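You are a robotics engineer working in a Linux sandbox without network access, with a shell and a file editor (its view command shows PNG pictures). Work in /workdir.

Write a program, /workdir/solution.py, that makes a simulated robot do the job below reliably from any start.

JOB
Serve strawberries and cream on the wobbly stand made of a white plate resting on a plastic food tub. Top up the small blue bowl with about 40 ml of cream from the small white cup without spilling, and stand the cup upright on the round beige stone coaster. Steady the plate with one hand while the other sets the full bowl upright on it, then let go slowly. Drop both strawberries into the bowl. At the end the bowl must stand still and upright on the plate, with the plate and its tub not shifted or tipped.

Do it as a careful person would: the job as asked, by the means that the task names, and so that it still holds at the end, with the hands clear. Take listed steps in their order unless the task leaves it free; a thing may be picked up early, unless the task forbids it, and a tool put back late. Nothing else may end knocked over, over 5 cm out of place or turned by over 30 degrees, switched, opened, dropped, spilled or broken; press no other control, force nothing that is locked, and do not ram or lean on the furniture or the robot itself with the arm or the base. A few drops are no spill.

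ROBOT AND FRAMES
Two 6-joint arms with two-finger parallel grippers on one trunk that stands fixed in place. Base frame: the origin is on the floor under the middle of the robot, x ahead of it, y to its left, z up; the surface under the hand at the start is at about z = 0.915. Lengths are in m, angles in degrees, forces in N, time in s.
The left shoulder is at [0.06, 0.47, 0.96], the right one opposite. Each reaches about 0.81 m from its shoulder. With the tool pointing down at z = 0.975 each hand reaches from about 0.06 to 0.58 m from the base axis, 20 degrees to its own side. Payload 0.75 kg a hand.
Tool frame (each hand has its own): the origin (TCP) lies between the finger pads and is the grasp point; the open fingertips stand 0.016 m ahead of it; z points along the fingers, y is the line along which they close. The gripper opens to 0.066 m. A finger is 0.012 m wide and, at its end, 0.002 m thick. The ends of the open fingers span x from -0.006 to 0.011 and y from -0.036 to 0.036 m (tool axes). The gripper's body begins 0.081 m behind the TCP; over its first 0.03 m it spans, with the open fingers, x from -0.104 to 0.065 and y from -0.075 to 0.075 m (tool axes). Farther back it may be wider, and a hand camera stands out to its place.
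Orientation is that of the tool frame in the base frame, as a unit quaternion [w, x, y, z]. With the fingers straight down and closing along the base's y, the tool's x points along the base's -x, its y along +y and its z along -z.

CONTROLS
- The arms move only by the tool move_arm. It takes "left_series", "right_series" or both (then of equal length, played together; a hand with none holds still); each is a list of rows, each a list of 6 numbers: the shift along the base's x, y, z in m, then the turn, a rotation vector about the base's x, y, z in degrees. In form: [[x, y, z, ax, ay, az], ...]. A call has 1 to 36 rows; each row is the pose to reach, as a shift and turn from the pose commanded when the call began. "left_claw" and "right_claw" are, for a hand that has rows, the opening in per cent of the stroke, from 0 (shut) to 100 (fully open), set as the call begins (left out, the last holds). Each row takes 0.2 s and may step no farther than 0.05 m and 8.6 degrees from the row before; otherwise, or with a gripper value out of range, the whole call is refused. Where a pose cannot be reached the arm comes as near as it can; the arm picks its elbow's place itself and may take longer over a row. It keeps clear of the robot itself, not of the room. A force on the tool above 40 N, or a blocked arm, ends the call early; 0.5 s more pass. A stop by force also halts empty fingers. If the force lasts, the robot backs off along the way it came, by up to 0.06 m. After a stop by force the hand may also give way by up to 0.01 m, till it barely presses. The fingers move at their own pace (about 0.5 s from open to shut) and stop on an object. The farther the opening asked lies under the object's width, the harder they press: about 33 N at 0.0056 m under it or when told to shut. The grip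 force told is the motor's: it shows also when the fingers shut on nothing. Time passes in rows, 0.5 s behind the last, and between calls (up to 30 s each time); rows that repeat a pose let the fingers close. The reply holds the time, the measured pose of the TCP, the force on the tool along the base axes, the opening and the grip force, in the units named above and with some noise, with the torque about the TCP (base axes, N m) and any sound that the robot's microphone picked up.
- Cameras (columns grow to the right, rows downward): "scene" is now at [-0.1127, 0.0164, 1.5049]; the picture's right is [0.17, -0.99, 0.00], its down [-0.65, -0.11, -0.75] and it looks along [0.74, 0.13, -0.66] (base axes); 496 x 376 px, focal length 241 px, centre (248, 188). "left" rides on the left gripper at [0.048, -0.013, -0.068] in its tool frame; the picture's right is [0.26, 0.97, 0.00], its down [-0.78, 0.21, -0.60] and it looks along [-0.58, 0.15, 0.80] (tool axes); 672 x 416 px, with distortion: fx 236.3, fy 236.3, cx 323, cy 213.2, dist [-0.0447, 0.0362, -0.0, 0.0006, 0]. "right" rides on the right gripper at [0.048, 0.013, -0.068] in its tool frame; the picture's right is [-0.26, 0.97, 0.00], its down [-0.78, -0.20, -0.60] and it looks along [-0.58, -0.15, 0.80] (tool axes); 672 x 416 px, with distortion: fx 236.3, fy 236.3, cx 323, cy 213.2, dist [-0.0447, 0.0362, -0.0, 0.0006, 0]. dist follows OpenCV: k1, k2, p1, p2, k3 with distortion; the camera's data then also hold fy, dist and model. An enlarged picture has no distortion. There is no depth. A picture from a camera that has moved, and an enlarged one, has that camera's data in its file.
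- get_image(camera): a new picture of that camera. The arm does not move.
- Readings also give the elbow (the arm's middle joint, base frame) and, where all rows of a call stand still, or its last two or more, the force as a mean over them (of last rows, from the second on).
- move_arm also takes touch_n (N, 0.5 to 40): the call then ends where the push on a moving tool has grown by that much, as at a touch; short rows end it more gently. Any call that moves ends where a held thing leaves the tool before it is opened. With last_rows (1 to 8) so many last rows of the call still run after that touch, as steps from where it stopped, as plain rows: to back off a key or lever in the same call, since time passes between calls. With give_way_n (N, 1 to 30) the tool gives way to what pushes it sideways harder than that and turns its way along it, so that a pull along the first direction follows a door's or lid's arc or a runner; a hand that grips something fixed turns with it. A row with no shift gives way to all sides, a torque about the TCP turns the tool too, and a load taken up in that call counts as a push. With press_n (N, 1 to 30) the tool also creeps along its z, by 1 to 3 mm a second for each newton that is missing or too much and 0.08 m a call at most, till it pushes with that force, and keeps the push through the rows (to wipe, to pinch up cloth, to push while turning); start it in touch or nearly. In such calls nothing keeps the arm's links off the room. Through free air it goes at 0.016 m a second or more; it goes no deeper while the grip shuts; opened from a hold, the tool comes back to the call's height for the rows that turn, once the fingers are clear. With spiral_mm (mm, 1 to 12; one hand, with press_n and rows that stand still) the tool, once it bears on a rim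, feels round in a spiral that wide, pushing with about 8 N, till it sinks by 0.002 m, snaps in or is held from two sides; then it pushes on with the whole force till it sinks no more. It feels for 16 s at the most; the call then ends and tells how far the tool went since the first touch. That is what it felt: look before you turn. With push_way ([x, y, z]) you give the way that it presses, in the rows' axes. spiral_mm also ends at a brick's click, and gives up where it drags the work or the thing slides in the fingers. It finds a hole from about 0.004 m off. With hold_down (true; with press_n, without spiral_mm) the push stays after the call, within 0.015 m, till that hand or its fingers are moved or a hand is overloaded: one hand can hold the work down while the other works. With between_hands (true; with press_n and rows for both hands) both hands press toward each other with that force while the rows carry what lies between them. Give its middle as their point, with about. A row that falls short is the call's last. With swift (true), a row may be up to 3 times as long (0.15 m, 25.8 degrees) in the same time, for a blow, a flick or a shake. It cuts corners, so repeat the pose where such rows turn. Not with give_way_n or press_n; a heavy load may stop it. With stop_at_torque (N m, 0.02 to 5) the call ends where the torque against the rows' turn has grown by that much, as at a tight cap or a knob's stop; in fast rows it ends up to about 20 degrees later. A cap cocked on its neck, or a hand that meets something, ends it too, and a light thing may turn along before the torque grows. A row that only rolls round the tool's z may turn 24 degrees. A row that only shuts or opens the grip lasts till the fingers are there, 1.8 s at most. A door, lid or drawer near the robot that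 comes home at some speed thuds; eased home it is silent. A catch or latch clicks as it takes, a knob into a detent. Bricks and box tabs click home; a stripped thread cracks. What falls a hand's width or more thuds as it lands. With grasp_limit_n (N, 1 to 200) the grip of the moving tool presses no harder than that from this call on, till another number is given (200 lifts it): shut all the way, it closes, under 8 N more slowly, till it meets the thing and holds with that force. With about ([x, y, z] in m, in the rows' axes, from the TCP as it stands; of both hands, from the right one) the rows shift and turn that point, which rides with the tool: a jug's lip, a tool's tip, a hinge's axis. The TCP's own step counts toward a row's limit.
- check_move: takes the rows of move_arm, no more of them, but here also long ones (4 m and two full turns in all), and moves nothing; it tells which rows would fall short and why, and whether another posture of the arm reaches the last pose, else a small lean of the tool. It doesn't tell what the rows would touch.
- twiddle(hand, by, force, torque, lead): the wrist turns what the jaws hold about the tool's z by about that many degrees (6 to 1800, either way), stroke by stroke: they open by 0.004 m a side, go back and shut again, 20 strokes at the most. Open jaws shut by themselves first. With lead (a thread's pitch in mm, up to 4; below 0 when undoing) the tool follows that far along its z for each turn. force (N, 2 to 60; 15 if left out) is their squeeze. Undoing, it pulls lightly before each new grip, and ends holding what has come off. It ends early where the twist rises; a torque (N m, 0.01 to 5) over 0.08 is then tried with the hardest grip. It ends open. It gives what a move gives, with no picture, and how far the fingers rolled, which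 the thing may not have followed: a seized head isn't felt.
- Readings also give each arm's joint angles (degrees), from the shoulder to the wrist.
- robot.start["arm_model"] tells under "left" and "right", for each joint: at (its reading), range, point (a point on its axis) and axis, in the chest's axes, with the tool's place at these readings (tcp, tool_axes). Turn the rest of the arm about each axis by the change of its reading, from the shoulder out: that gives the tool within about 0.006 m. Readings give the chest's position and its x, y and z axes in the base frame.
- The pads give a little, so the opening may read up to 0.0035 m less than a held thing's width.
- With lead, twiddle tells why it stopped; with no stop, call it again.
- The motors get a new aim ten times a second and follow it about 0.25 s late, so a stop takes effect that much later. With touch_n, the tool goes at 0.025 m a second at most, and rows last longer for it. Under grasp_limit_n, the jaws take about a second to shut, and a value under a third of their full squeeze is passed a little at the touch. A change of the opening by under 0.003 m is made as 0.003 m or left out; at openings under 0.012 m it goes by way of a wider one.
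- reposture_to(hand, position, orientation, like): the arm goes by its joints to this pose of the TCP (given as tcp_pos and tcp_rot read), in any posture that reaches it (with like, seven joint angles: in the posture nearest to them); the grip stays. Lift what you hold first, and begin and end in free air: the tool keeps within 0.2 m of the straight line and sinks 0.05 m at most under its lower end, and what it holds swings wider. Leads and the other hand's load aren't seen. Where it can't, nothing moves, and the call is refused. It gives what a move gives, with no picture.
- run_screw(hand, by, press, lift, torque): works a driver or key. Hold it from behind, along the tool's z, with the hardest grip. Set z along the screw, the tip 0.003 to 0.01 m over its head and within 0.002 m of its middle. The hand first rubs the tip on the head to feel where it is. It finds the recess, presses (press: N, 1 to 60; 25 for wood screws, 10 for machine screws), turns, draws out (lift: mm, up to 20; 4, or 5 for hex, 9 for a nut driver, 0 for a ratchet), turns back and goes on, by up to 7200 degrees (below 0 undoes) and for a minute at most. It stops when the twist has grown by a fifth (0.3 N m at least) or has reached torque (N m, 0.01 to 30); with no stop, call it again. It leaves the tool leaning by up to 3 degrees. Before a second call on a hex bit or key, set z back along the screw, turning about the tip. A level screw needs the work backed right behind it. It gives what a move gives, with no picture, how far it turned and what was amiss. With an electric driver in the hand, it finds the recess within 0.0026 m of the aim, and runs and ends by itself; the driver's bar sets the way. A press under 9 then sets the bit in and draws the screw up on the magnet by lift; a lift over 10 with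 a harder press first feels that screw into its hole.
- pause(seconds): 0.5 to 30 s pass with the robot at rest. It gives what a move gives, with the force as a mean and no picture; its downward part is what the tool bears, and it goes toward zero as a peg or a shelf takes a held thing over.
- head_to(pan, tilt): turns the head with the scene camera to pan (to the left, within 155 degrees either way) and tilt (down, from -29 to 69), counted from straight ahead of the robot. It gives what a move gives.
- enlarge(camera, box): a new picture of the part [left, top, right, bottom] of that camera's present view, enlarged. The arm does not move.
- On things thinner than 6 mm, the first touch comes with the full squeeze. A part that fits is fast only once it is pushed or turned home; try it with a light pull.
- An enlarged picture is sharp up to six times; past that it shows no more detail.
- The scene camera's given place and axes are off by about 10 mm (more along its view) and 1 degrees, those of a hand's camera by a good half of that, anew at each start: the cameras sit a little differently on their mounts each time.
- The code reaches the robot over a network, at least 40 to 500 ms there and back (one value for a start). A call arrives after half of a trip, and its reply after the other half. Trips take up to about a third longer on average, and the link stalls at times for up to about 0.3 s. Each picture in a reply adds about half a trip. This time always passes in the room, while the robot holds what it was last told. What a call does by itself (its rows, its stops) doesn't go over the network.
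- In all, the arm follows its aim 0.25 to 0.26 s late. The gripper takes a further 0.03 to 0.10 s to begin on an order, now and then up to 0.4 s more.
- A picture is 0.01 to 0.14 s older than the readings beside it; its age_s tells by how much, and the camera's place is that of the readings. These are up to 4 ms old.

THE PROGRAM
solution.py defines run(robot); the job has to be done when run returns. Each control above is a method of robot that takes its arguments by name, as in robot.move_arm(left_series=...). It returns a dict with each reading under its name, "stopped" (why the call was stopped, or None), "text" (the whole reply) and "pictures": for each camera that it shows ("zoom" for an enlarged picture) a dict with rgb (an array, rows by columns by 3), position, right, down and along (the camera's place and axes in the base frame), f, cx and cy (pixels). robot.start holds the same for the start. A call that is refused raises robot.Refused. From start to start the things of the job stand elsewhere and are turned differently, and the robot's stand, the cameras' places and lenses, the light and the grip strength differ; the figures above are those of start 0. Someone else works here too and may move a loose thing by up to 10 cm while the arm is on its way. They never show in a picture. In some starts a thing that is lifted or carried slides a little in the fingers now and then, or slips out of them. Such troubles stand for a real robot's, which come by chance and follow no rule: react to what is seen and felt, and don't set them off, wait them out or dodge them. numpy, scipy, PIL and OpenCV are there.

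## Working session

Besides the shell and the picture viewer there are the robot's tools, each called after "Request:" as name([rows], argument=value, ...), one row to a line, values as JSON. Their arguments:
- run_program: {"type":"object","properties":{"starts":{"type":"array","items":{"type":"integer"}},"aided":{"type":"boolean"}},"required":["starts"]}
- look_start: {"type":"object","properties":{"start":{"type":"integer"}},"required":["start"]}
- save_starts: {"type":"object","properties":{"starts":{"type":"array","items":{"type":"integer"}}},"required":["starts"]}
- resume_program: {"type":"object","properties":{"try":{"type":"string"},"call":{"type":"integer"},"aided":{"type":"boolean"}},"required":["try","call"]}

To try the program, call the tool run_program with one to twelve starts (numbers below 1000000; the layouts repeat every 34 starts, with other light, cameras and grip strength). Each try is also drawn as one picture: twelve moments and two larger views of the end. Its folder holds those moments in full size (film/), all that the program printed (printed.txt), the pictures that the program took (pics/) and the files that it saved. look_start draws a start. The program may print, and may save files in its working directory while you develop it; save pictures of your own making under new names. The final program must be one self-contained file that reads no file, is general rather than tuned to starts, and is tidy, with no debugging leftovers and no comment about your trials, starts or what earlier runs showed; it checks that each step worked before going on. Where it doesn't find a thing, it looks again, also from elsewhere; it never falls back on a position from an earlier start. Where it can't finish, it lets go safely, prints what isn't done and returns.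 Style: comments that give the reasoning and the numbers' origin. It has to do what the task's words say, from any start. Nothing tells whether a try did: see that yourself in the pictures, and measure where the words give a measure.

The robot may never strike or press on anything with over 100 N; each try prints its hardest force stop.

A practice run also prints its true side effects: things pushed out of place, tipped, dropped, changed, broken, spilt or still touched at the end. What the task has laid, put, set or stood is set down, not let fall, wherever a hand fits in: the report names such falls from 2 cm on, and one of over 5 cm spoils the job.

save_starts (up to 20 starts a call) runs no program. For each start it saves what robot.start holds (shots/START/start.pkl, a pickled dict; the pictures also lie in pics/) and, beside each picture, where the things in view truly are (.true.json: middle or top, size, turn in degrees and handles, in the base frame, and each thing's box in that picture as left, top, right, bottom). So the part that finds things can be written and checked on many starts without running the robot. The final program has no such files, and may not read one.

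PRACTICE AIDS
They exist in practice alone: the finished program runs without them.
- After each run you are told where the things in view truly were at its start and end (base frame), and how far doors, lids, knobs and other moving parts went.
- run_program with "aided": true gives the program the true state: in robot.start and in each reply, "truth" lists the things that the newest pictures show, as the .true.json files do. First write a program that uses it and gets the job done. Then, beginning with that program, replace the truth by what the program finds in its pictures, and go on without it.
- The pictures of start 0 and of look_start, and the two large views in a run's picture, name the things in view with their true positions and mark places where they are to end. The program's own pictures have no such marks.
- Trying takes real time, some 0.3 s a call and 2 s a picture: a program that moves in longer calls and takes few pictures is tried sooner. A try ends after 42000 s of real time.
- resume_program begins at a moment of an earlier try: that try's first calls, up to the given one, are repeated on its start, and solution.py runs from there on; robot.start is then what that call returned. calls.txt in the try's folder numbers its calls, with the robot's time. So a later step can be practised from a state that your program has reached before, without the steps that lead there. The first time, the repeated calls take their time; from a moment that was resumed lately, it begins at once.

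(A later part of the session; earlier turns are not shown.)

```bash
cd /workdir; cat dev/p2_vision.py
```

```text
# ------------------------------------------------------------------ vision

# Colour measures, as weights on the logarithms of red, green and blue. Their
# steps across an edge do not depend on exposure or colour cast.
LIGHT = (0.33, 0.34, 0.33)
DARK = (-0.2, -0.2, -0.2)
WHITE = (-0.4, 0, 1)
COOL = (-1, 0, 1)
TEAL = (-1, 0.5, 0.5)
RED = (0.6, -0.3, -0.3)
BEIGE = (-0.6, 2.4, -1.4)
ANY = (0, 0, 0)  # stands for a change of any kind, where the background is unknown


class View:
    """An undistorted picture and the place of its camera."""

    def __init__(self, picture):
        self.rgb = picture["rgb"]
        self.logs = np.log(cv2.GaussianBlur(self.rgb.astype(np.float32), (0, 0), 0.8) + 12)
        self.eye = np.array(picture["position"], float)
        self.axes = Rotation.from_matrix([picture[k] for k in ("right", "down", "along")]).as_matrix()
        self.focal = picture["f"]
        self.centre = np.array([picture["cx"], picture["cy"]]) - 0.5
        self.size = np.array(self.rgb.shape[1::-1])
        self.covered = np.zeros(self.rgb.shape[:2], np.uint8)  # where the robot is in the way

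    def placed(self, eye, axes):
        view = copy.copy(self)
        view.eye, view.axes = eye, axes
        return view

    def moved(self, change, pivot):
        """The camera shifted by change[:3] and turned by change[3:] about the pivot."""
        rot = spin(change[3:])
        return self.placed(pivot + change[:3] + rot @ (self.eye - pivot), self.axes @ rot.T)

    def depth(self, points):
        return (points - self.eye) @ self.axes[Z]

    def project(self, points):
        local = (points - self.eye) @ self.axes.T
        return local[..., :2] / np.maximum(local[..., 2:], 1e-3) * self.focal + self.centre

    def shows(self, pixels):
        inside = np.all((pixels > 2) & (pixels < self.size - 3), -1)
        return inside & (sample(self.covered, pixels) == 0)

    def cover(self, points, border):
        """Mark the hull of these points, and a border round it, as hidden."""
        points = points[self.depth(points) > 0.005]
        if len(points) > 2:
            hull = cv2.convexHull(np.clip(self.project(points), -2e4, 2e4).astype(np.int32))
            width = 2 * border * self.focal / np.median(self.depth(points))
            cv2.fillConvexPoly(self.covered, hull, 1)
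            cv2.polylines(self.covered, [hull], True, 1, int(np.clip(width, 1, 100)))

    def cover_balls(self, centres, radii):
        depths = self.depth(centres)
        for pixel, depth, radius in zip(self.project(centres), depths, radii):
            if depth > 0.1:
                cv2.circle(self.covered, tuple(int(v) for v in pixel), int(radius * self.focal / depth), 1, -1)


def sample(image, pixels):
    """The image's values at any array of pixel places."""
    places = np.clip(pixels, -1, 1e4).astype(np.float32).reshape(len(pixels), -1, 2)
    values = cv2.remap(image, places, None, cv2.INTER_LINEAR, borderMode=cv2.BORDER_REPLICATE)
    return values.reshape(pixels.shape[:-1] + image.shape[2:])


# An edge is (colour measure, points, tangents, outward directions); the
# measure is higher on its inner side. A model is a function that gives the
# edges which show from an eye's place.

def segment(colour, start, end, outward, count):
    start, end = np.array(start, float), np.array(end, float)
    return (colour, np.linspace(start, end, count), np.tile(end - start, (count, 1)), np.tile(outward, (count, 1)))


def arc(colour, radius, height, angles, inward=False):
    out = heading(angles)
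    return colour, out * radius + UP * height, heading(angles + np.pi / 2), -out if inward else out


ROUGH = 0.00025  # how far a true outline strays from its model, unless a shape says more


class Round:
    """An upright round thing, given by (radius, height) pairs from its foot up."""

    def __init__(self, name, profile, colour, rim=None, glazed=False, rough=ROUGH):
        self.name, self.profile, self.colour, self.rough = name, np.array(profile), colour, rough
        self.rim = rim  # inner radius of a rim that shows as a light ring
        self.glazed = glazed
        self.radius = self.profile[:, 0].max()
        self.top_radius, self.height = profile[-1]
        self.size = np.hypot(self.radius, self.height / 2)

    def edges(self, eye, spacing=None):
        """The outline: it runs where faces toward the eye meet faces away from it."""
        count = int(2 * np.pi * self.radius / spacing) if spacing else 96
        angles = bearing(eye) + 2 * np.pi * np.arange(count) / count
        if self.glazed and eye[Z] - self.height > np.tan(rad(60)) * (apart(eye, 0) - self.top_radius):
            # From so steeply above, the wall mirrors what is around it, and only the rim shows.
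            return [arc(self.colour, self.top_radius, self.height, angles)]
        facing = np.full(count, eye[Z] < 0)
        edges = []
        for (r0, z0), (r1, z1) in zip(self.profile[:-1], self.profile[1:]):
            flare = (r1 - r0) / (z1 - z0)
            limit = (r0 + flare * (eye[Z] - z0)) / max(apart(eye, 0), 1e-6)
            below, facing = facing, np.cos(angles - bearing(eye)) > limit
            if abs(limit) < 1:
                steps = max(1, int((z1 - z0) * count / (2 * np.pi * self.radius)))
                ends = [np.array([r0, 0, z0]) + np.array([r1 - r0, 0, z1 - z0]) * f
                        for f in (0.45 / steps, 1 - 0.5 / steps)]
                for rot in turn(Z, bearing(eye) + np.array([-1, 1]) * np.arccos(limit)):
                    edges.append(segment(self.colour, rot @ ends[0], rot @ ends[1], rot @ [1, 0, -flare], steps))
            edges.append(self.crease(r0, z0, angles[facing != below], eye))
        from_above = eye[Z] > self.height
        if self.rim and eye[Z] > self.height + 0.15 * apart(eye, 0):
            edges.append(arc(LIGHT, self.top_radius, self.height, angles))
            edges.append(arc(LIGHT, self.rim, self.height, angles, inward=True))
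        else:
            edges.append(self.crease(self.top_radius, self.height, angles[facing != from_above], eye))
        return edges

    def crease(self, radius, height, angles, eye):
        colour, points, tangents, _ = arc(self.colour, radius, height, angles)
        return colour, points, tangents, points - UP * self.height / 2

    def at(self, foot, rot=np.eye(3)):
        return lambda eye: [(colour, foot + points @ rot.T, tangents @ rot.T, outward @ rot.T)
                            for colour, points, tangents, outward in self.edges((eye - foot) @ rot)]

    def surface(self, foot, rot=np.eye(3)):
        rings = [arc(None, r, z, np.arange(24) * np.pi / 12)[1] for r, z in self.profile]
        return foot + np.concatenate(rings) @ rot.T


# The things' shapes, measured by fitting these outlines to close pictures.
CUP = Round("cup", [(0.022, 0), (0.030, 0.020), (0.028, 0.050)], COOL, rim=0.0248)
BOWL = Round("bowl", [(0.0357, 0), (0.0437, 0.060)], TEAL, glazed=True, rough=0.00035)
COASTER = Round("coaster", [(0.049, 0.006), (0.049, 0.007)], BEIGE, rough=0.0004)
PLATE = Round("plate", [(0.092, 0.0165), (0.092, 0.0195)], WHITE, rough=0.00035)
BERRY = Round("strawberry", [(0.010, 0), (0.0162, 0.006), (0.0155, 0.017), (0.0035, 0.036)], RED, rough=0.0009)
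# One that has slipped from the fingers may lie any way round, so it counts as a rough ball.
FALLEN_BERRY = Round("strawberry", [(0.007, 0), (0.0155, 0.008), (0.0155, 0.020), (0.007, 0.029)], RED, rough=0.0017)
TUB_HEIGHT = 0.063  # with its lid; the plate's foot is this far above the counter
TUB_RADIUS = 0.082  # to the lid's corners
PLATE_FLOOR = 0.0065  # above the plate's foot
FLANGE_SLOPE = rad(13.5)
BOWL_FLARE = np.arctan2(BOWL.top_radius - BOWL.profile[0, 0], BOWL.height)
BOWL_WALL = 0.002
# The vessels' hollows, as (radius, height) pairs.
BOWL_INSIDE = BOWL.profile - [BOWL_WALL, 0]
CUP_INSIDE = np.array([(0.020, 0.003), (0.0268, 0.020), (CUP.rim, CUP.height)])


def inner_radius(inside, height):
    return np.interp(height, inside[:, 1], inside[:, 0])


def volume(inside, low, high):
    return np.pi * np.mean(inner_radius(inside, np.linspace(low, high, 50)) ** 2) * (high - low)


def television_edges(corner):
    """Left and lower edge of the screen; corner is on the counter below them."""
    return lambda eye: [
        segment(DARK, corner + [0.012, 0, 0.07], corner + [0.012, 0, 0.2], [0, 1, 0], 25),
        segment(DARK, corner + [-0.012, -0.004, 0.04], corner + [-0.012, -0.2, 0.04], -UP, 25)]


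def television_blocks(corner, leeway):
    """Screen, power button, the bulge on its back and its left foot, measured in pictures."""
    return [block(corner, [-0.014, -0.58, 0.04], [0.014, 0.003, 0.362], 0.028 + leeway),
            block(corner, [-0.008, 0, 0.08], [0.008, 0.012, 0.1], 0.028 + leeway),
            block(corner, [-0.047, -0.50, 0.055], [0, -0.08, 0.228], 0.028 + leeway),
            block(corner, [-0.097, -0.04, 0], [0.097, -0.008, 0.016], 0.015 + leeway),
            block(corner, [-0.055, -0.05, 0], [0.055, -0.02, 0.045], 0.015 + leeway)]


def finger_corners(sign, opening):
    """Corners of a finger's end, and the directions of its long edges."""
    y = sign * opening / 2
    return (np.array([0.0083, y, TIP]), np.array([-0.0014, y, TIP]),
            np.array([0.214, sign * 0.42, -1]), np.array([-0.34, sign * 0.09, -1]))


def finger_edges(opening):
    edges = []
    for sign in (-1, 1):
        near, far, outer, inner = finger_corners(sign, opening)
        back = near + [0, sign * 0.002, 0]
        edges += [segment(DARK, back + 0.002 * outer, back + 0.014 * outer, [1, 0.3 * sign, 0.5], 10),
                  segment(DARK, 0.85 * near + 0.15 * far, 0.15 * near + 0.85 * far, [0, -sign, 0], 8),
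                  segment(DARK, far + 0.002 * inner, far + 0.014 * inner, [0, -sign, 0], 10)]
    return lambda eye: edges


def finger_hull(sign, opening):
    near, far, outer, inner = finger_corners(sign, opening)
    inner_face = [1, 0, 1]
    return np.array([near, far, near + [0, sign * 0.002, 0], near + 0.05 * outer, far + 0.07 * inner,
                     near + 0.05 * outer * inner_face, far + 0.07 * inner * inner_face])


def trace(view, model):
    """The model's points that show: colours, places, pixels and outward normals."""
    edges = model(view.eye)
    colours = np.concatenate([np.tile(edge[0], (len(edge[1]), 1)) for edge in edges])
    points, tangents, outward = (np.concatenate([edge[k] for edge in edges]) for k in (1, 2, 3))
    pixels = view.project(points)
    along = view.project(points + 1e-4 * tangents) - pixels
    normals = along[:, ::-1] * [1, -1] / (np.linalg.norm(along, axis=1, keepdims=True) + 1e-12)
    normals *= np.sign(np.sum(normals * (view.project(points + 1e-4 * outward) - pixels), 1))[:, None]
    ahead = view.depth(points) > 0.02
    return colours[ahead], points[ahead], pixels[ahead], normals[ahead]


def step(colours, inner, outer):
    """How far each point's own colour measure falls from inner to outer; points run along the first axis."""
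    fall = inner - outer
    return np.where(colours.any(1)[:, None], np.einsum("pc,pkc->pk", colours, fall),
                    np.sqrt(np.mean(fall ** 2, -1)))


def match_outline(view, colours, pixels, normals, reach, gap):
    """Where the outline, shifted up to reach and scaled a little, has most contrast."""
    steps = np.arange(-int(reach / gap) - 1, int(reach / gap) + 2) * gap
    shifts = np.stack(np.meshgrid(steps, steps), -1).reshape(-1, 2)
    shifts = shifts[np.linalg.norm(shifts, axis=1) <= reach + gap / 2]
    some = slice(None, None, 1 + len(pixels) // 110)
    middle = pixels.mean(0)
    best = (-np.inf, pixels)
    for scale in 1.035 ** np.array([0, -1, 1, -2, 2, -3, 3, -4, 4]):
        scaled = middle + (pixels - middle) * scale
        spots, across = scaled[some, None] + shifts, gap * normals[some, None]
        inner, outer, beyond = (sample(view.logs, spots + k * across) for k in (-1, 1, 2))
        # The step must last beyond the edge: a thin line is no outline.
        contrast = np.minimum(step(colours[some], inner, outer), step(colours[some], inner, beyond))
        score = (np.clip(contrast, -0.1, 0.2) * view.shows(spots)).mean(0)
        if score.max() > best[0]:
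            best = (score.max(), scaled + shifts[score.argmax()])
    return best[1]


def nearest_edges(view, colours, pixels, normals, reach, per_mm):
    """Distance along each normal to a falling edge, and its height; that is 0 where there is none."""
    line = int(3 + 1.6 * per_mm)  # half the width, in samples, of the painted line on the plate's rim
    offsets = np.arange(-int(2 * reach) - 3 - 2 * line, int(2 * reach) + 4 + 2 * line) / 2
    spots = pixels[:, None] + normals[:, None] * offsets[:, None]
    along = normals[:, None, ::-1] * [1, -1]
    profile = sum(sample(view.logs, spots + k * along) for k in (-1, 0, 1)) / 3
    on_plate = np.all(colours == WHITE)
    if on_plate:
        profile = ndimage.grey_closing(profile, (1, 2 * line + 1, 1))
    profile = profile[:, 2 * line:-2 * line]
    fall = step(colours, profile[:, :-4], profile[:, 4:])
    before, here, after = fall[:, :-2], fall[:, 1:-1], fall[:, 2:]
    offsets = offsets[2 * line + 3:-2 * line - 3]
    peaks = (here >= before) & (here > after) & (here > (0.04 if on_plate else 0.015))
    # Strength counts, but a faint edge close by beats a strong one far off.
    score = peaks * np.sqrt(np.clip(here, 0, 0.3)) * np.exp(-0.8 * (offsets / reach) ** 2)
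    pick = np.arange(len(pixels)), score.argmax(1)
    a, b, c = before[pick], here[pick], after[pick]
    distance = offsets[pick[1]] + 0.25 * (a - c) / np.minimum(a - 2 * b + c, -1e-9) * peaks[pick]
    return distance, b * peaks[pick] * view.shows(pixels + normals * distance[:, None])


class Fit:
    """Fits a camera's place to a model's edges: one step of a Kalman filter.

    view_of maps a parameter vector to a placed view; mean and cov are what was
    known of it before. The outline is sought within `search` pixels, `tries` times.
    Afterwards `support` is the share of the `seen` points that lie on an edge;
    `score` also weighs how strong these edges are; `surprise` is the squared
    distance from the prior, in standard deviations.
    """

    def __init__(self, view_of, model, mean, cov, search, rough=ROUGH, tries=1):
        self.view_of, self.model, self.prior, self.prior_info = view_of, model, mean, np.linalg.inv(cov)
        self.mean, self.cov = mean, cov
        self.support = self.seen = self.score = self.score_unmoved = self.surprise = 0.0
        view = view_of(mean)
        _, points, pixels, _ = trace(view, model)
        if len(points) < 12:
            return
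        self.seen = view.shows(pixels).mean()
        self.per_mm = 1e-3 * view.focal / np.median(view.depth(points))
        self.noise = max(0.6, 1000 * rough * self.per_mm)  # in pixels
        self.fine = 2.4 * self.noise
        gap = max(1.3 * self.per_mm, self.fine)
        self.settle(mean, 1.5 * self.fine)
        self.score_unmoved = self.score
        # A search only shifts and scales the outline; places drawn from the prior give it other shapes.
        draws = np.random.default_rng(0).multivariate_normal(mean, cov, tries - 1)
        for start in [mean, *draws]:
            self.search(start, search, max(gap, search / 20))
            self.search(self.mean, 4 * gap, gap)
            if self.support > 0.85:
                break

    def search(self, mean, reach, gap):
        view = self.view_of(mean)
        colours, points, pixels, normals = trace(view, self.model)
        if len(points) >= 12:
            targets = match_outline(view, colours, pixels, normals, reach, gap)
            shown = view.shows(targets)
            self.settle(self.solve(mean, points[shown], targets[shown], normals[shown], 2 * gap)[0], 3 * gap)

    def settle(self, mean, first_reach):
        """Draw the outline to ever nearer edges; keep the result if it is the best so far."""
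        for reach in np.geomspace(first_reach, self.fine, 6):
            view = self.view_of(mean)
            colours, points, pixels, normals = trace(view, self.model)
            if len(points) < 12:
                return
            distance, height = nearest_edges(view, colours, pixels, normals, reach, self.per_mm)
            found = height > 0
            if found.sum() < 10:
                return
            mean, cov = self.solve(mean, points[found], (pixels + normals * distance[:, None])[found],
                                   normals[found], reach / 3)
        shown = view.shows(pixels)
        height = height * shown * (np.abs(distance) < 0.7 * self.fine)
        score = np.sqrt(np.minimum(height, 0.15)).mean()
        surprise = (mean - self.prior) @ self.prior_info @ (mean - self.prior)
        if score > self.score and surprise < 30:  # far beyond chance for the five things that an outline tells
            self.mean, self.cov, self.score, self.surprise = mean, cov, score, surprise
            self.seen, self.support = shown.mean(), np.count_nonzero(height) / max(shown.sum(), 1)

    def solve(self, mean, points, targets, normals, tolerance):
        def misses(x):
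            return np.sum((self.view_of(x).project(points) - targets) * normals, 1)

        for _ in range(3):
            miss = misses(mean)
            slope = np.stack([(misses(mean + 1e-6 * e) - miss) / 1e-6 for e in np.eye(len(mean))], 1)
            # Neighbouring points err alike, so only every fourth counts as news.
            weight = 0.25 / self.noise ** 2 / (1 + (miss / tolerance) ** 2)
            cov = np.linalg.inv(self.prior_info + slope.T @ (slope * weight[:, None]))
            mean = mean - cov @ (self.prior_info @ (mean - self.prior) + slope.T @ (weight * miss))
        return mean, cov

    def holds(self, support, seen=0.35):
        return self.support >= support and self.seen >= seen


def spread(*sigmas):
    return np.diag(np.square(sigmas))


def fit_standing(view, model, search, rough=ROUGH):
    """The fit of a thing that stands upright at a known height; it gives the thing's shift."""
    return Fit(lambda x: view.placed(view.eye - x, view.axes), model, np.zeros(3), spread(0.03, 0.03, 0.002),
               search, rough)


def cream_level(view, foot, inside):
    """Height of the cream's edge on a vessel's far wall, or None where that is hidden.

    The cream is lighter than either vessel's wall. The median along the wall
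    is not misled by drops that cling to it.
    """
    rim_radius, rim_height = inside[-1]
    heights = np.arange(0.005, rim_height - 0.003, 0.00025)
    angles = bearing(foot - view.eye) + rad(np.linspace(-45, 45, 31))
    wall = foot + heading(angles)[:, None] * inner_radius(inside, heights)[:, None] + UP * heights[:, None]
    at_rim = wall + (view.eye - wall) * ((rim_height - heights) / (view.eye[Z] - foot[Z] - heights))[:, None]
    pixels = view.project(wall)
    shown = view.shows(pixels) & (apart(at_rim, foot) < rim_radius - 0.001)
    light = np.ma.masked_array(sample(view.logs, pixels) @ LIGHT, ~shown)
    fall = light[:, :-8] - light[:, 8:]
    fall = np.ma.median(fall, 0).filled(0) * (fall.count(0) >= 10)
    near = slice(max(fall.argmax() - 8, 0), fall.argmax() + 9)
    if fall.max() < 0.05 or not fall[near].all():
        return None
    return np.average(heights[4:-4][near], weights=np.maximum(fall[near] - fall.max() / 3, 0))


def band(values, low, high, soft):
    return np.clip((values - low) / soft + 0.5, 0, 1) * np.clip((high - values) / soft + 0.5, 0, 1)


def counter_grid(height, step):
    """Places on the part of the counter that the arms can reach."""
    x, y = np.meshgrid(np.arange(0.24, 0.86, step), np.arange(-0.66, 0.66, step), indexing="ij")
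    return np.stack([x, y, np.full_like(x, height)], -1)


def likeness(view, thing):
    """How much each pixel looks like the thing, from 0 to 1.

    Colours are taken against the counter's own, which removes exposure and
    colour cast. The bands enclose what the things showed in varied light.
    """
    pixels = view.project(counter_grid(COUNTER, 0.02).reshape(-1, 3))
    logs = sample(view.logs, pixels)[view.shows(pixels)]
    logs = logs[logs.mean(1) > np.median(logs.mean(1)) - 0.3]
    red, green, blue = np.moveaxis(view.logs - np.median(logs, 0), -1, 0)
    light, warm, yellow = (red + green + blue) / 3, red - blue, green - (red + blue) / 2
    if thing is PLATE:
        return band(light, 0.08, 9, 0.1) * band(warm, -9, -0.16, 0.1)
    if thing is CUP:
        return band(light, -0.45, 9, 0.2) * band(warm, -0.5, -0.12, 0.08)
    if thing is BOWL:
        return band(light, -1.3, 0, 0.2) * band(warm, -9, -0.35, 0.15) * band(yellow, 0.04, 9, 0.04)
    if thing is COASTER:
        return band(light, -0.3, 9, 0.2) * band(warm, -0.12, 0.45, 0.08) * band(yellow, 0.028, 9, 0.03)
    if thing in (BERRY, FALLEN_BERRY):
        return band(warm, 0.5, 9, 0.3) * band(light, -1.2, 9, 0.2)
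    return band(light, -9, -1.1, 0.4)  # the television


def peaks(grid, score, least, separation, count):
    found = []
    score = score.copy()
    while len(found) < count and score.max() > least:
        found.append(grid.reshape(-1, 3)[score.argmax()])
        score[apart(grid, found[-1]) < separation] = -1
    return found


def candidates(view, thing, height):
    """Likely feet of the thing: its colour inside its outline, and not around it."""
    like = cv2.GaussianBlur(likeness(view, thing).astype(np.float32), (0, 0), 0.7)
    feet = counter_grid(height, 0.008)
    eye = view.eye - feet.mean((0, 1))
    edges = thing.edges(np.array([apart(eye, 0), 0, eye[Z]]), thing.radius / 4)
    outline = np.concatenate([edge[1] for edge in (edges[:-1] if thing.rim else edges)])
    middle = UP * thing.profile[:, 1].mean()
    to_eye = flip(turn(Z, bearing(view.eye - feet)))

    def share(scale):
        pixels = view.project(feet[..., None, :] + (middle + (outline - middle) * scale) @ to_eye)
        return (sample(like, pixels) * view.shows(pixels)).mean(-1)

    border = 0.008 / thing.radius
    score = (share(1 - min(border, 0.35)) + share(0.6)) / 2 - share(1 + 1.4 * border)
    return peaks(feet, score, 0.15, 0.035, 4)


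def television_corner(view):
    """The screen's lower left corner: dark right of and above it, light around it."""
    like = likeness(view, None).astype(np.float32)
    corners = counter_grid(COUNTER, 0.006)
    score = 1.0
    for _, points, _, outward in television_edges(np.zeros(3))(view.eye):
        inner, outer = (sample(like, view.project(corners[..., None, :] + (points + k * outward)[::2]))
                        for k in (-0.012, 0.012))
        score = score * np.maximum(inner - outer, 0).mean(-1)
    found = peaks(corners, score, 0.2, 0.05, 1)
    return found[0] if found else None
```

```bash
cd /workdir; cat dev/p1_geom.py; cat dev/wrap.py; cat dev/inject.py
```

```text
"""Serve strawberries and cream on a plate that rests on a food tub.

The head camera maps the counter. A planner with a ball model of the arms picks
grasps and paths that clear what was seen, above all the television beside the
cup. The hands lie some millimetres and degrees from where they are read, so
every approach is steered by fitting the thing's outline in the hand's camera.
The cream is measured by how far its level rises in the bowl.

Lengths are in metres; angles are in radians unless a name says otherwise.
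"""
import contextlib
import copy

import cv2
import numpy as np
from scipy import ndimage
from scipy.spatial.transform import Rotation

X, Y, Z = 0, 1, 2
UP = np.array([0.0, 0.0, 1.0])
rad = np.radians
COUNTER = 0.915  # height of the work surface, from the job's description


class Trouble(Exception):
    """A step did not work out; the message says what was seen or felt."""


# ---------------------------------------------------------------- geometry

def turn(axis, angle):
    """Rotation matrices about a base axis, for any array of angles."""
    angle = np.asarray(angle, float)
    i, j = (axis + 1) % 3, (axis + 2) % 3
    m = np.zeros(angle.shape + (3, 3))
    m[..., axis, axis] = 1
    m[..., i, i] = m[..., j, j] = np.cos(angle)
    m[..., j, i] = np.sin(angle)
    m[..., i, j] = -np.sin(angle)
    return m


def spin(vector):
    return Rotation.from_rotvec(vector).as_matrix()


def spin_between(start, end):
    """Rotation vector, in base axes, that takes one orientation to another."""
    return Rotation.from_matrix(end @ flip(start)).as_rotvec()


def apply(rot, vector):
    return (rot @ np.asarray(vector, float)[..., None])[..., 0]


def flip(rot):
    return np.swapaxes(rot, -1, -2)


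def heading(azimuth):
    return turn(Z, azimuth)[..., X]


def bearing(vector):
    return np.arctan2(vector[..., Y], vector[..., X])


def apart(a, b):
    """Distance as seen from above."""
    return np.linalg.norm((a - b)[..., :2], axis=-1)


def aim(azimuth, pitch, roll=0.0):
    """Tool orientation: fingers toward the azimuth, pitched below level."""
    return turn(Z, azimuth) @ turn(Y, np.pi / 2 + pitch) @ turn(Z, roll)


def eased(count):
    """Fractions of a move that starts and ends gently, so cream won't slosh."""
    return (1 - np.cos(np.pi * np.arange(1, count + 1) / count)) / 2


# -------------------------------------------------------------- kinematics

# Link lengths as in robot.start["arm_model"]. The joints here are waist,
# shoulder, elbow, forearm roll, wrist bend and wrist roll, none mirrored.
SHOULDER = {"left": np.array([0.06, 0.47, 0.96]), "right": np.array([0.06, -0.47, 0.96])}
UPPER_ARM, FOREARM, HAND = 0.3058, 0.300, 0.1997
KINK = rad(11.23)  # the elbow sits this far ahead of the upper arm's line
# Inside the joint ranges. The wrist is also kept from unbent, where small turns of the
# tool need large ones of the joints, and the elbow from straight: the joints' friction
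# reads as up to 22 N / sin(bend), which reaches the 40 N stop under 45 degrees.
Q_LOW = rad([-110, -95, 31, -165, 10, -160])
Q_HIGH = rad([110, 70, 170, 165, 127, 160])
Q_MARGIN = rad([8, 8, 15, 8, 8, 8])
STROKE = 0.066
TIP = 0.016  # the fingertips stand this far ahead of the TCP


def forward(shoulder, q):
    """Elbow, TCP and tool orientation for any array of joint angles."""
    q = np.moveaxis(np.asarray(q), -1, 0)
    waist = turn(Z, q[0])
    elbow = shoulder + UPPER_ARM * (waist @ turn(Y, q[1] + KINK))[..., Z]
    forearm = waist @ turn(Y, q[1] + q[2])
    rot = forearm @ turn(Z, q[3]) @ turn(Y, q[4]) @ turn(Z, q[5])
    return elbow, elbow + FOREARM * forearm[..., Z] + HAND * rot[..., Z], rot


def inverse(shoulder, tcp, rot):
    """Joint angles, elbow up; a pose out of reach gets a straight elbow."""
    wrist = tcp - HAND * rot[..., Z] - shoulder
    square = np.sum(wrist ** 2, -1)
    bend = np.arccos(np.clip((square - UPPER_ARM ** 2 - FOREARM ** 2) / (2 * UPPER_ARM * FOREARM), -1, 1))
    lean = (np.arctan2(apart(wrist, 0), wrist[..., Z])
            - np.arctan2(FOREARM * np.sin(bend), UPPER_ARM + FOREARM * np.cos(bend)))
    m = flip(turn(Z, bearing(wrist)) @ turn(Y, lean + bend)) @ rot
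    return np.stack([bearing(wrist), lean - KINK, bend + KINK, bearing(m[..., Z]),
                     np.arccos(np.clip(m[..., Z, Z], -1, 1)), np.arctan2(m[..., Z, Y], -m[..., Z, X])], -1)


def hand_balls(side, opening):
    """Balls (x, y, z, radius) in the tool frame that cover the hand.

    Sizes follow the robot's description and pictures of the gripper. The
    first TIP_BALLS are the finger ends, which go close to things on purpose.
    """
    finger = [(0.003, 0.001, 0.011, 0.006), (0.003, 0.003, -0.004, 0.009), (0.001, 0.007, -0.022, 0.014),
              (-0.012, 0.012, -0.045, 0.016), (0.012, 0.012, -0.045, 0.016),
              (-0.014, 0.014, -0.066, 0.018), (0.014, 0.014, -0.066, 0.018)]
    fingers = [(x, sign * (opening / 2 + y), z, r) for x, y, z, r in finger for sign in (-1, 1)]
    rail = [(x, y, -0.088, 0.021) for x in (-0.012, 0.012) for y in np.linspace(-0.054, 0.054, 5)]
    cameras = [(0.048, -0.013 if side == "left" else 0.013, -0.068, 0.016),
               (-0.08, 0, -0.1, 0.031), (-0.045, 0, -0.11, 0.022)]
    wrist = [(0, 0, -0.12, 0.032), (0, 0, -0.16, 0.035), (0, 0, -0.2, 0.038)]
    return np.array(fingers + rail + cameras + wrist)


TIP_BALLS = 6
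# Fraction of the way along the link, and radius.
FOREARM_BALLS = np.array([(0, 0.06), (0.15, 0.045), (0.3, 0.03), (0.42, 0.028), (0.54, 0.028),
                          (0.66, 0.036), (0.78, 0.04), (0.89, 0.04)])
UPPER_ARM_BALLS = np.array([(0.3, 0.05), (0.55, 0.05), (0.8, 0.05)])


def arm_balls(shoulder, q, hand):
    """Centres and radii, in the base frame, of the hand's and links' balls."""
    elbow, tcp, rot = forward(shoulder, q)
    elbow, wrist = elbow[..., None, :], (tcp - HAND * rot[..., Z])[..., None, :]
    centres = np.concatenate([tcp[..., None, :] + hand[:, :3] @ flip(rot),
                              elbow + (wrist - elbow) * FOREARM_BALLS[:, :1],
                              shoulder + (elbow - shoulder) * UPPER_ARM_BALLS[:, :1]], -2)
    return centres, np.concatenate([hand[:, 3], FOREARM_BALLS[:, 1], UPPER_ARM_BALLS[:, 1]])


# ---------------------------------------------------------------- planning
# An obstacle is a function that gives, for balls, the gap to it as a multiple
# of the margin wanted there: 1 is just enough "room", 0 is touching.

def block(origin, low, high, margin):
    middle, half = np.add(low, high) / 2, np.subtract(high, low) / 2

    def room(centres, radii):
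        out = np.abs(centres - origin - middle) - half
        return (np.linalg.norm(np.maximum(out, 0), axis=-1) + np.minimum(out.max(-1), 0) - radii) / margin
    return room


def post(foot, radius, height, margin):
    def room(centres, radii):
        side = apart(centres, foot) - radius
        above = np.abs(centres[..., Z] - foot[Z] - height / 2) - height / 2
        inside = np.minimum(np.maximum(side, above), 0)
        return (np.hypot(np.maximum(side, 0), np.maximum(above, 0)) + inside - radii) / margin
    return room


def ball_cluster(others, other_radii, margin):
    def room(centres, radii):
        square = np.sum(centres ** 2, -1)[..., None] - 2 * centres @ others.T + np.sum(others ** 2, -1)
        return ((np.sqrt(np.maximum(square, 0)) - other_radii).min(-1) - radii) / margin
    return room


def counter_top(margin):
    return lambda centres, radii: (centres[..., Z] - radii - COUNTER) / margin


def sparing(obstacle, count=TIP_BALLS):
    """The same obstacle, but free to the hand's first balls."""
    return lambda centres, radii: obstacle(centres[..., count:, :], radii[count:])


def rooms(shoulder, q, hand, obstacles):
    """Room to each obstacle and, last, to the joint limits."""
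    centres, radii = arm_balls(shoulder, q, hand)
    joints = (np.minimum(q - Q_LOW, Q_HIGH - q) / Q_MARGIN).min(-1)
    return np.stack([obstacle(centres, radii).min(-1) for obstacle in obstacles] + [joints], -1)


def merit(room):
    """Zero where all margins are kept with half as much again to spare."""
    return -np.sum(np.maximum(1.5 - room, 0) ** 2 + 8 * np.maximum(0.9 - room, 0) ** 2, -1)


LEAST_ROOM = 0.4  # less than this is within the errors of map and arm


def plan(shoulder, start, goal, spread, joints_of, hand, obstacles):
    """A smooth path from start to goal, as a function of the fraction done.

    The path is a cubic curve through whatever space joints_of maps to joint
    angles. Its two bulges are searched by the cross-entropy method.
    """
    def curve(bulges, t):
        t = t[:, None]
        return (start + (goal - start) * t + 3 * t * (1 - t) ** 2 * bulges[..., :1, :]
                + 3 * t ** 2 * (1 - t) * bulges[..., 1:, :])

    random = np.random.default_rng(0)
    for widening in (1, 2, 3):
        mean, width = np.zeros((2, len(start))), np.tile(spread, (2, 1)) * widening
        best = mean
        for _ in range(9):
            tries = np.concatenate([best[None], random.normal(mean, width, (24 * widening + 16,) + mean.shape)])
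            q = joints_of(curve(tries, np.linspace(0, 1, 24)))
            steps = np.diff(q, axis=1)
            cost = (np.sum(steps ** 2 * [2, 2, 2, 0.5, 0.5, 0.3], axis=(1, 2))
                    - merit(rooms(shoulder, q, hand, obstacles)).mean(1))
            elite = tries[np.argsort(cost)[:8]]
            best, mean, width = elite[0], elite.mean(0), 0.35 * width + 0.7 * elite.std(0)
        q = joints_of(curve(best, np.linspace(0, 1, 80)))
        room = rooms(shoulder, q, hand, obstacles)
        # A path can't have more room than its own ends have.
        needed = np.minimum(LEAST_ROOM, np.minimum(room[0], room[-1]) - 0.15)
        if np.all(room >= needed) and np.abs(np.diff(q, axis=0)).max() < rad(12):
            return lambda t: joints_of(curve(best, t))
    raise Trouble("there is no free way for the arm")


# ======================= DEV ONLY =======================
import sys, time, pickle, traceback
np.set_printoptions(precision=1, suppress=True, linewidth=220)
_S = dict(n=0, t=0.0, truth={}, calls=0, t0=time.time())
_LOG = open('log.txt', 'w')
def log(*a):
    print(f"[{_S['t']:6.1f} c{_S['calls']}]", *a, file=_LOG, flush=True)
def _overlay(fit, label):
    v = fit.view_of(fit.mean); im = np.ascontiguousarray(v.rgb.copy()); m = v.covered > 0
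    im[m] = (im[m] * 0.7).astype(np.uint8) + np.uint8([0, 0, 60])
    c, p, px0, n = trace(fit.view_of(fit.prior), fit.model)
    for u in px0[::3]:
        if np.all(np.abs(u) < 5000): cv2.circle(im, tuple(int(round(x)) for x in u), 1, (255, 255, 0), -1)
    c, p, px, n = trace(v, fit.model)
    if len(p) and hasattr(fit, 'fine'):
        d, f = nearest_edges(v, c, px, n, fit.fine, fit.per_mm); good = (f > 0) & (np.abs(d) < .7 * fit.fine)
        for u, g in zip(px, good):
            if np.all(np.abs(u) < 5000): cv2.circle(im, tuple(int(round(x)) for x in u), 1, (0, 255, 0) if g else (255, 0, 255), -1)
    cv2.putText(im, f'{label} {fit.support:.2f} {fit.seen:.2f}', (5, im.shape[0] - 8), 0, .6, (255, 255, 0), 2)
    return im
_fit_init = Fit.__init__
def _fit(self, *a, **k):
    _fit_init(self, *a, **k)
    f = sys._getframe(1)
    while f.f_code.co_name in ('fit_standing', 'fit', 'measure', 'new'): f = f.f_back
    it = f.f_locals.get('item'); label = f.f_code.co_name + ('_' + it.name[:5] if it is not None else '')
    _S['n'] += 1
    cv2.imwrite(f"f{_S['n']:03d}_{label}.jpg", _overlay(self, label)[..., ::-1], [1, 88])
    x = self.mean - self.prior
    log(f"  f{_S['n']:03d} {label} sup {self.support:.2f} seen {self.seen:.2f} score {self.score:.2f}/{self.score_unmoved:.2f} chi {x @ self.prior_info @ x:.0f} d", x[:3] * 1000, np.degrees(x[3:]) if len(x) > 3 else '')
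Fit.__init__ = _fit
def _wrap(cls, name, after=None, before=None):
    old = getattr(cls, name)
    def new(self, *a, **k):
        if before: before(self, a)
        try:
            r = old(self, *a, **k)
        except Trouble as e:
            if not hasattr(e, 'told'): log('TROUBLE in', name, e); e.told = True
            raise
        if after: after(self, a, r)
        return r
    setattr(cls, name, new)
def _ang(r): return np.degrees([bearing(r[:, Z]), -np.arcsin(np.clip(r[Z, Z], -1, 1))]).round()
def _keep(job, name):
    arms = [{k: v for k, v in vars(a).items() if k not in ('robot', 'stated', 'camera', 'load', 'landmark')} for a in job.arms]
    sc = job.scene; items = [sc.plate, sc.coaster, sc.bowl, sc.cup, *sc.berries]
    for d, a in zip(arms, job.arms):
        d['cams'] = [c and (c.eye, c.axes) for c in (a.stated, a.camera)]
        d['ld'] = a.load and (items.index(a.load.item), a.load.foot, a.load.rot, a.load.width)
    st = dict(arms=arms, feet=[(i.foot, i.sure) for i in items], tv=sc.television, head=job.head.error, job={k: getattr(job, k) for k in ('first_level', 'level', 'to_keep', 'poured', 'steadying')})
    pickle.dump(st, open(f"state_c{_S['calls']}_{name}.pkl", 'wb'))
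def _step(s, a, n):
    log('==', n, *[getattr(x, 'name', getattr(x, 'side', '')) for x in a], f"(real {time.time() - _S['t0']:.0f})")
    if n in ('make_room_to_pour', 'pour', 'stand_cup', 'serve_bowl', 'take_bowl', 'add_berry', 'inspect', 'top_up_bowl'): _keep(s, n)
for _n in [n for n, f in vars(Job).items() if callable(f) and not isinstance(f, staticmethod) and not n.startswith(('_', 'choose', 'rate', 'berry_grasps', 'cup_grasps', 'needs', 'glance', 'drops', 'free', 'clear', 'is_', 'missing', 'steepest', 'pick', 'travel', 'withdraw', 'find', 'attempt'))]:
    _wrap(Job, _n, before=lambda s, a, n=_n: _step(s, a, n))
_wrap(Job, 'pick', after=lambda s, a, r: log(f'    pick merit {a[0][r]:.2f}'))
_wrap(Job, 'read_level', after=lambda s, a, r: log(f'    LEVEL {a[0].name} {r * 1000:.2f}'))
_wrap(Arm, 'line', after=lambda s, a, r: log(f'    line {s.side[0]} to', a[0] * 1000, _ang(a[1]), 'miss', (s.tcp - a[0]) * 1000, np.degrees(spin_between(a[1], s.rot))))
_wrap(Arm, 'travel', after=lambda s, a, r: log(f'    travel {s.side[0]} to', a[0] * 1000, _ang(a[1]), 'q', np.degrees(s.joints).round(), 'miss', (s.tcp - a[0]) * 1000, 'learnt', np.degrees(s.learnt[:, 1:3]).round(1).tolist()))
_wrap(Arm, 'grip', after=lambda s, a, r: log(f'    grip {s.side[0]} {a[0]:.4f} ->', s.opening, _S['last'][s.side + '_grasp_force'], 'tcp', s.tcp * 1000))
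_wrap(Scene, 'sight', after=lambda s, a, r: log(f'    {a[0].side[0]} error', a[0].error[:3] * 1000, np.degrees(a[0].error[3:]), 'tcp', a[0].tcp * 1000, _ang(a[0].rot)))
_wrap(Arm, 'check_load', after=lambda s, a, r: log('    load', s.opening, f'slid {s.load.slid * 1000:.1f} firm {s.load.firm}', s.load.foot * 1000, 'foot', s.load_pose()[0] * 1000, 'axis', np.degrees(s.load_pose()[1][:2, Z])))
def _near(foot, key):
    c = [np.array(v) for k, v in _S['truth'].items() if key in k[0]]
    return (foot - min(c, key=lambda p: apart(p, foot)))[:2] * 1000 if c and foot is not None else ''
_wrap(Scene, 'locate', after=lambda s, a, r: log('    located', a[0].name, a[0].sure, None if a[0].foot is None else a[0].foot * 1000, 'vs truth', _near(a[0].foot, a[0].name)))
_wrap(Scene, 'find_television', after=lambda s, a, r: log('    tv', None if s.television is None else (s.television - s.plate.foot)[:2] * 1000, 'head', s.head.error[:3] * 1000, np.degrees(s.head.error[3:])))
class _Robot:
    def __init__(self, robot):
        self._r = robot; self.start = robot.start; self.Refused = robot.Refused; self._note(robot.start)
    def _note(self, r):
        _S['t'] = r.get('time', _S['t'])
        if 'left_grasp_force' in r: _S['last'] = r
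        seen = {}
        for t in r.get('truth') or []:
            k = (t['name'], seen.get(t['name'], 0)); seen[t['name']] = k[1] + 1
            old = _S['truth'].get(k); _S['truth'][k] = t['centre']
            twin = 'strawberry' in k[0] and any('strawberry' in q[0] and q != k and np.abs(np.subtract(v, t['centre'])).max() < .0006 for q, v in _S.get('old', {}).items())
            if old is not None and k[0] != 'lid' and not twin and (np.abs(np.subtract(old, t['centre'])).max() > 0.0006 or _S.get(k) != t.get('tilt')): log('      truth', k[0], np.array(t['centre']) * 1000, 'tilt', t.get('tilt'))
            _S[k] = t.get('tilt')
            if 'strawberry' in k[0]: _S.setdefault('old', {})[k] = t['centre']
        for side in ('left', 'right'):
            f = np.linalg.norm(r.get(side + '_wrist_force', 0)); q = r.get(side + '_joint angles')
            if q and abs(f - _S.get(side, 0)) > 3 and f > 31: log(f'      force {side[0]} {f:.0f}', np.array(r[side + '_wrist_force']), 'q', np.array(q)[[1, 3, 5]])
            if q: _S[side] = f
        if r.get('stopped'): log('STOPPED', r['stopped'], [(r[s + '_gripper_width'], r[s + '_grasp_force']) for s in ('left', 'right')])
        for line in r.get('text', '').split('\n'):
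            if 'sound' in line.lower() or 'thud' in line.lower(): log('SOUND', line)
    def __getattr__(self, name):
        def call(*a, **k):
            try:
                r = getattr(self._r, name)(*a, **k)
            except self.Refused as e:
                _S['calls'] += 1; log('REFUSED', name, e); raise
            _S['calls'] += 1; self._note(r); return r
        return call
_run = run
def run(robot):
    try:
        _run(_Robot(robot))
    except Exception:
        log(traceback.format_exc()); print(traceback.format_exc()[-600:])
    log('real time', round(time.time() - _S['t0']), 'cpu', round(time.process_time()))

# ---- DEV ONLY: fault injection (a wrong map stands in for a moved thing) ----
_I = dict(on=None)
def _inj_setup(job):
    st = job.robot.start
    sig = [round(v, 3) for v in st['right_tcp_pos'][:2]]
    _I['on'] = not any(abs(sig[0] - a) < .002 and abs(sig[1] - b) < .002 for a, b in [(0.2883, -0.2065), (0.2352, -0.6762)])
    _I['rng'] = rng = np.random.default_rng(int(abs(sum(st['right_joint angles']) * 10 + sum(st['left_joint angles']) * 1000)))
    names = ['cup', 'pour', 'coaster', 'bowl', 'berry', 'slip']
    _I['todo'] = set(rng.choice(names, 3, replace=False)) if _I['on'] else set()
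    log('INJECT plan', sorted(_I['todo']))
def _shift(job, key, item):
    if key not in _I['todo']: return
    _I['todo'].discard(key); sc = job.scene; rng = _I['rng']
    for _ in range(200):
        d = heading(rng.uniform(0, 7)) * rng.choice([0.015, 0.04, 0.07, 0.1]); f = item.foot + d
        if (all(apart(o.foot, f) > o.shape.radius + item.shape.radius + .015 for o in sc.standing(item)) and f[1] > sc.television[1] + .05 and .3 < f[0] < .68):
            item.foot = f; log('INJECT', key, item.name, 'map off by', d * 1000); return
def _in(name):
    f = sys._getframe(1)
    while f:
        if f.f_code.co_name == name: return f
        f = f.f_back
def _before_introduce(job, a):
    if _in('take_cup'): _shift(job, 'cup', job.scene.cup)
    elif _in('take_bowl'): _shift(job, 'bowl', job.scene.bowl)
    elif _in('take_berry'): _shift(job, 'berry', _in('take_berry').f_locals['berry'])
def _before_drop(job, a):
    if 'slip' in _I['todo']:
        _I['todo'].discard('slip'); log('INJECT slip'); a[0].grip(0.045, limit=3); a[0].grip(0, limit=3, seconds=1.6)
_wrap(Job, 'survey', before=lambda s, a: _inj_setup(s))
_wrap(Job, 'introduce', before=_before_introduce)
_wrap(Job, 'pour', before=lambda s, a: _shift(s, 'pour', s.scene.bowl))
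_wrap(Job, 'find', after=lambda s, a, r: a == (s.scene.coaster,) and _shift(s, 'coaster', s.scene.coaster))
_wrap(Job, 'drop_berry', before=_before_drop)
```

```bash
cd /workdir; ls runs | tail -14; grep -n "TROUBLE\|INJECT\|==\|STOPPED\|SOUND" runs/018_start47/log.txt | head -80
```

```text
017_start7
017_start8
017_start9
018_start30
018_start36
018_start37
018_start38
018_start42
018_start43
018_start45
018_start46
018_start47
018_start48
018_start7
1:[   0.0 c0] INJECT plan [np.str_('bowl'), np.str_('cup'), np.str_('pour')]
2:[   0.0 c0] == survey (real 0)
17:[  11.9 c22] == top_up_bowl (real 69)
18:[  11.9 c22] == read_level bowl  (real 69)
21:[  11.9 c23] == read_level cup  (real 71)
24:[  11.9 c24] == make_room_to_pour (real 72)
25:[  11.9 c24] == take_cup (real 77)
26:[  11.9 c24] INJECT cup cup map off by [-3.6 14.6  0. ]
27:[  11.9 c24] == introduce right (real 77)
28:[  11.9 c24] == overlook right plate (real 77)
37:[  29.8 c29] == approach right cup     (real 125)
65:[  62.5 c50] INJECT pour bowl map off by [-13.8   5.8   0. ]
66:[  62.5 c50] == pour  (real 253)
72:[  77.1 c53] TROUBLE in pour the bowl has been moved
73:[  77.1 c53] == take_stock (real 318)
78:[  79.0 c55] == tuck left (real 327)
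79:[  79.0 c55] == stand_aside right plate  (real 327)
93:[  84.3 c61] == top_up_bowl (real 361)
94:[  84.3 c61] == make_room_to_pour (real 361)
95:[  84.3 c61] == take_cup (real 361)
96:[  84.3 c61] == pour  (real 361)
118:[ 112.6 c73] == stand_aside right bowl  (real 559)
122:[ 116.4 c74] == read_level bowl  (real 573)
125:[ 116.4 c75] == stand_cup (real 574)
126:[ 116.4 c75] == take_cup (real 574)
127:[ 116.4 c75] == set_down right coaster   (real 574)
161:[ 149.5 c94] == tuck right (real 704)
165:[ 157.0 c96] == serve_bowl (real 726)
166:[ 157.0 c96] == steady_plate (real 726)
167:[ 157.0 c96] == introduce left (real 726)
168:[ 157.0 c96] == overlook left plate (real 726)
207:[ 201.5 c124] == take_bowl  (real 883)
208:[ 201.5 c124] INJECT bowl bowl map off by [-43.2  90.2   0. ]
209:[ 201.5 c124] == introduce right (real 883)
211:[ 201.5 c124] == approach right bowl     (real 883)
218:[ 207.9 c130] TROUBLE in approach the bowl has been moved
219:[ 207.9 c130] == take_stock (real 918)
220:[ 207.9 c130] == tuck right (real 918)
257:[ 235.3 c177] == serve_bowl (real 1053)
258:[ 235.3 c177] == take_bowl  (real 1053)
259:[ 235.3 c177] == introduce right (real 1053)
261:[ 235.3 c177] == approach right bowl     (real 1053)
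290:[ 259.5 c193] == set_down right plate   (real 1164)
334:[ 300.3 c216] == tuck right (real 1316)
336:[ 307.4 c217] == release_plate (real 1339)
344:[ 320.9 c223] == add_berry (real 1370)
347:[ 320.9 c224] == tuck right (real 1372)
348:[ 320.9 c224] == take_berry left strawberry (real 1372)
349:[ 320.9 c224] == introduce left (real 1372)
351:[ 320.9 c224] == approach left strawberry     (real 1372)
366:[ 343.4 c233] == drop_berry left (real 1431)
386:[ 362.9 c243] == add_berry (real 1505)
387:[ 362.9 c243] == tuck right (real 1505)
388:[ 362.9 c243] == take_berry left strawberry (real 1505)
389:[ 362.9 c243] == introduce left (real 1505)
390:[ 362.9 c243] TROUBLE in pick there is no room for the hand
391:[ 362.9 c243] == take_stock (real 1505)
392:[ 362.9 c243] == tuck left (real 1505)
394:[ 373.9 c245] == tuck right (real 1534)
406:[ 373.9 c252] == add_berry (real 1545)
407:[ 373.9 c252] == tuck right (real 1545)
408:[ 373.9 c252] == take_berry left strawberry (real 1545)
409:[ 373.9 c252] == introduce left (real 1545)
411:[ 373.9 c252] == approach left strawberry     (real 1545)
429:[ 401.0 c263] == drop_berry left (real 1626)
449:[ 418.4 c272] == inspect (real 1688)
450:[ 418.4 c272] == tuck left (real 1688)
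452:[ 429.5 c274] == tuck right (real 1717)
459:[ 429.5 c277] == stand_cup (real 1721)
460:[ 429.5 c277] == tuck right (real 1721)
461:[ 429.5 c277] == serve_bowl (real 1721)
462:[ 429.5 c277] == tuck right (real 1721)
463:[ 429.5 c277] == release_plate (real 1721)
464:[ 429.5 c277] == tuck left (real 1721)
```

```bash
cd /workdir; grep -n "TROUBLE\|INJECT\|STOPPED\|SOUND" runs/018_start48/log.txt | head -40; grep -h "grip . 0.0000" runs/01[678]_*/log.txt | awk '{print $(NF-6), $(NF-5), $(NF-4)}' | head -3;  grep -h "grip l 0.0000" runs/01[78]_*/log.txt | cut -c1-70 | awk '{print $7,$8}' | sort -n | tr '\n' ';'
```

```text
1:[   0.0 c0] INJECT plan [np.str_('berry'), np.str_('coaster'), np.str_('pour')]
62:[  59.4 c48] INJECT pour bowl map off by [13.2 -7.2  0. ]
71:[  69.3 c52] TROUBLE in pour the bowl has been moved
130:[ 111.4 c76] INJECT coaster coaster map off by [58.2 81.3  0. ]
138:[ 124.5 c81] TROUBLE in set_down the coaster has been moved
356:[ 310.3 c190] INJECT berry strawberry map off by [35.9 17.6  0. ]
364:[ 317.7 c195] TROUBLE in approach the strawberry has been moved
404:[ 347.4 c215] TROUBLE in check_load the strawberry is not in the hand
426:[ 352.0 c223] TROUBLE in pick there is no room for the hand
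447:[ 352.0 c229] TROUBLE in pick there is no room for the hand
468:[ 352.0 c235] TROUBLE in pick there is no room for the hand
489:[ 352.0 c241] TROUBLE in pick there is no room for the hand
33.1 tcp [
-> 0.004 13.0
0.0036 32.7 tcp
-> 0.0;-> 0.0037;-> 0.0037;-> 0.0038;-> 0.0038;-> 0.0039;-> 0.0039;-> 0.0039;-> 0.004;-> 0.004;-> 0.004;-> 0.004;-> 0.004;-> 0.004;-> 0.0041;-> 0.0041;-> 0.0041;-> 0.0042;-> 0.0042;-> 0.0042;-> 0.0042;-> 0.0043;-> 0.0139;-> 0.0141;-> 0.0144;-> 0.0145;-> 0.0151;-> 0.0278;-> 0.0286;-> 0.0288;-> 0.0288;-> 0.0288;-> 0.0289;-> 0.029;-> 0.0292;-> 0.0292;-> 0.0293;-> 0.0293;-> 0.0294;-> 0.0294;-> 0.0294;-> 0.0295;-> 0.0295;-> 0.0295;-> 0.0296;-> 0.0296;-> 0.0296;-> 0.0296;-> 0.0297;-> 0.0297;-> 0.0297;-> 0.0297;-> 0.0297;-> 0.0298;-> 0.0299;-> 0.0299;-> 0.0299;-> 0.0299;-> 0.03;-> 0.03;-> 0.0301;-> 0.0301;-> 0.0302;-> 0.0303;-> 0.0304;-> 0.0304;-> 0.0304;-> 0.0305;-> 0.0305;-> 0.0306;-> 0.0306;-> 0.0343;-> 0.0389;
```

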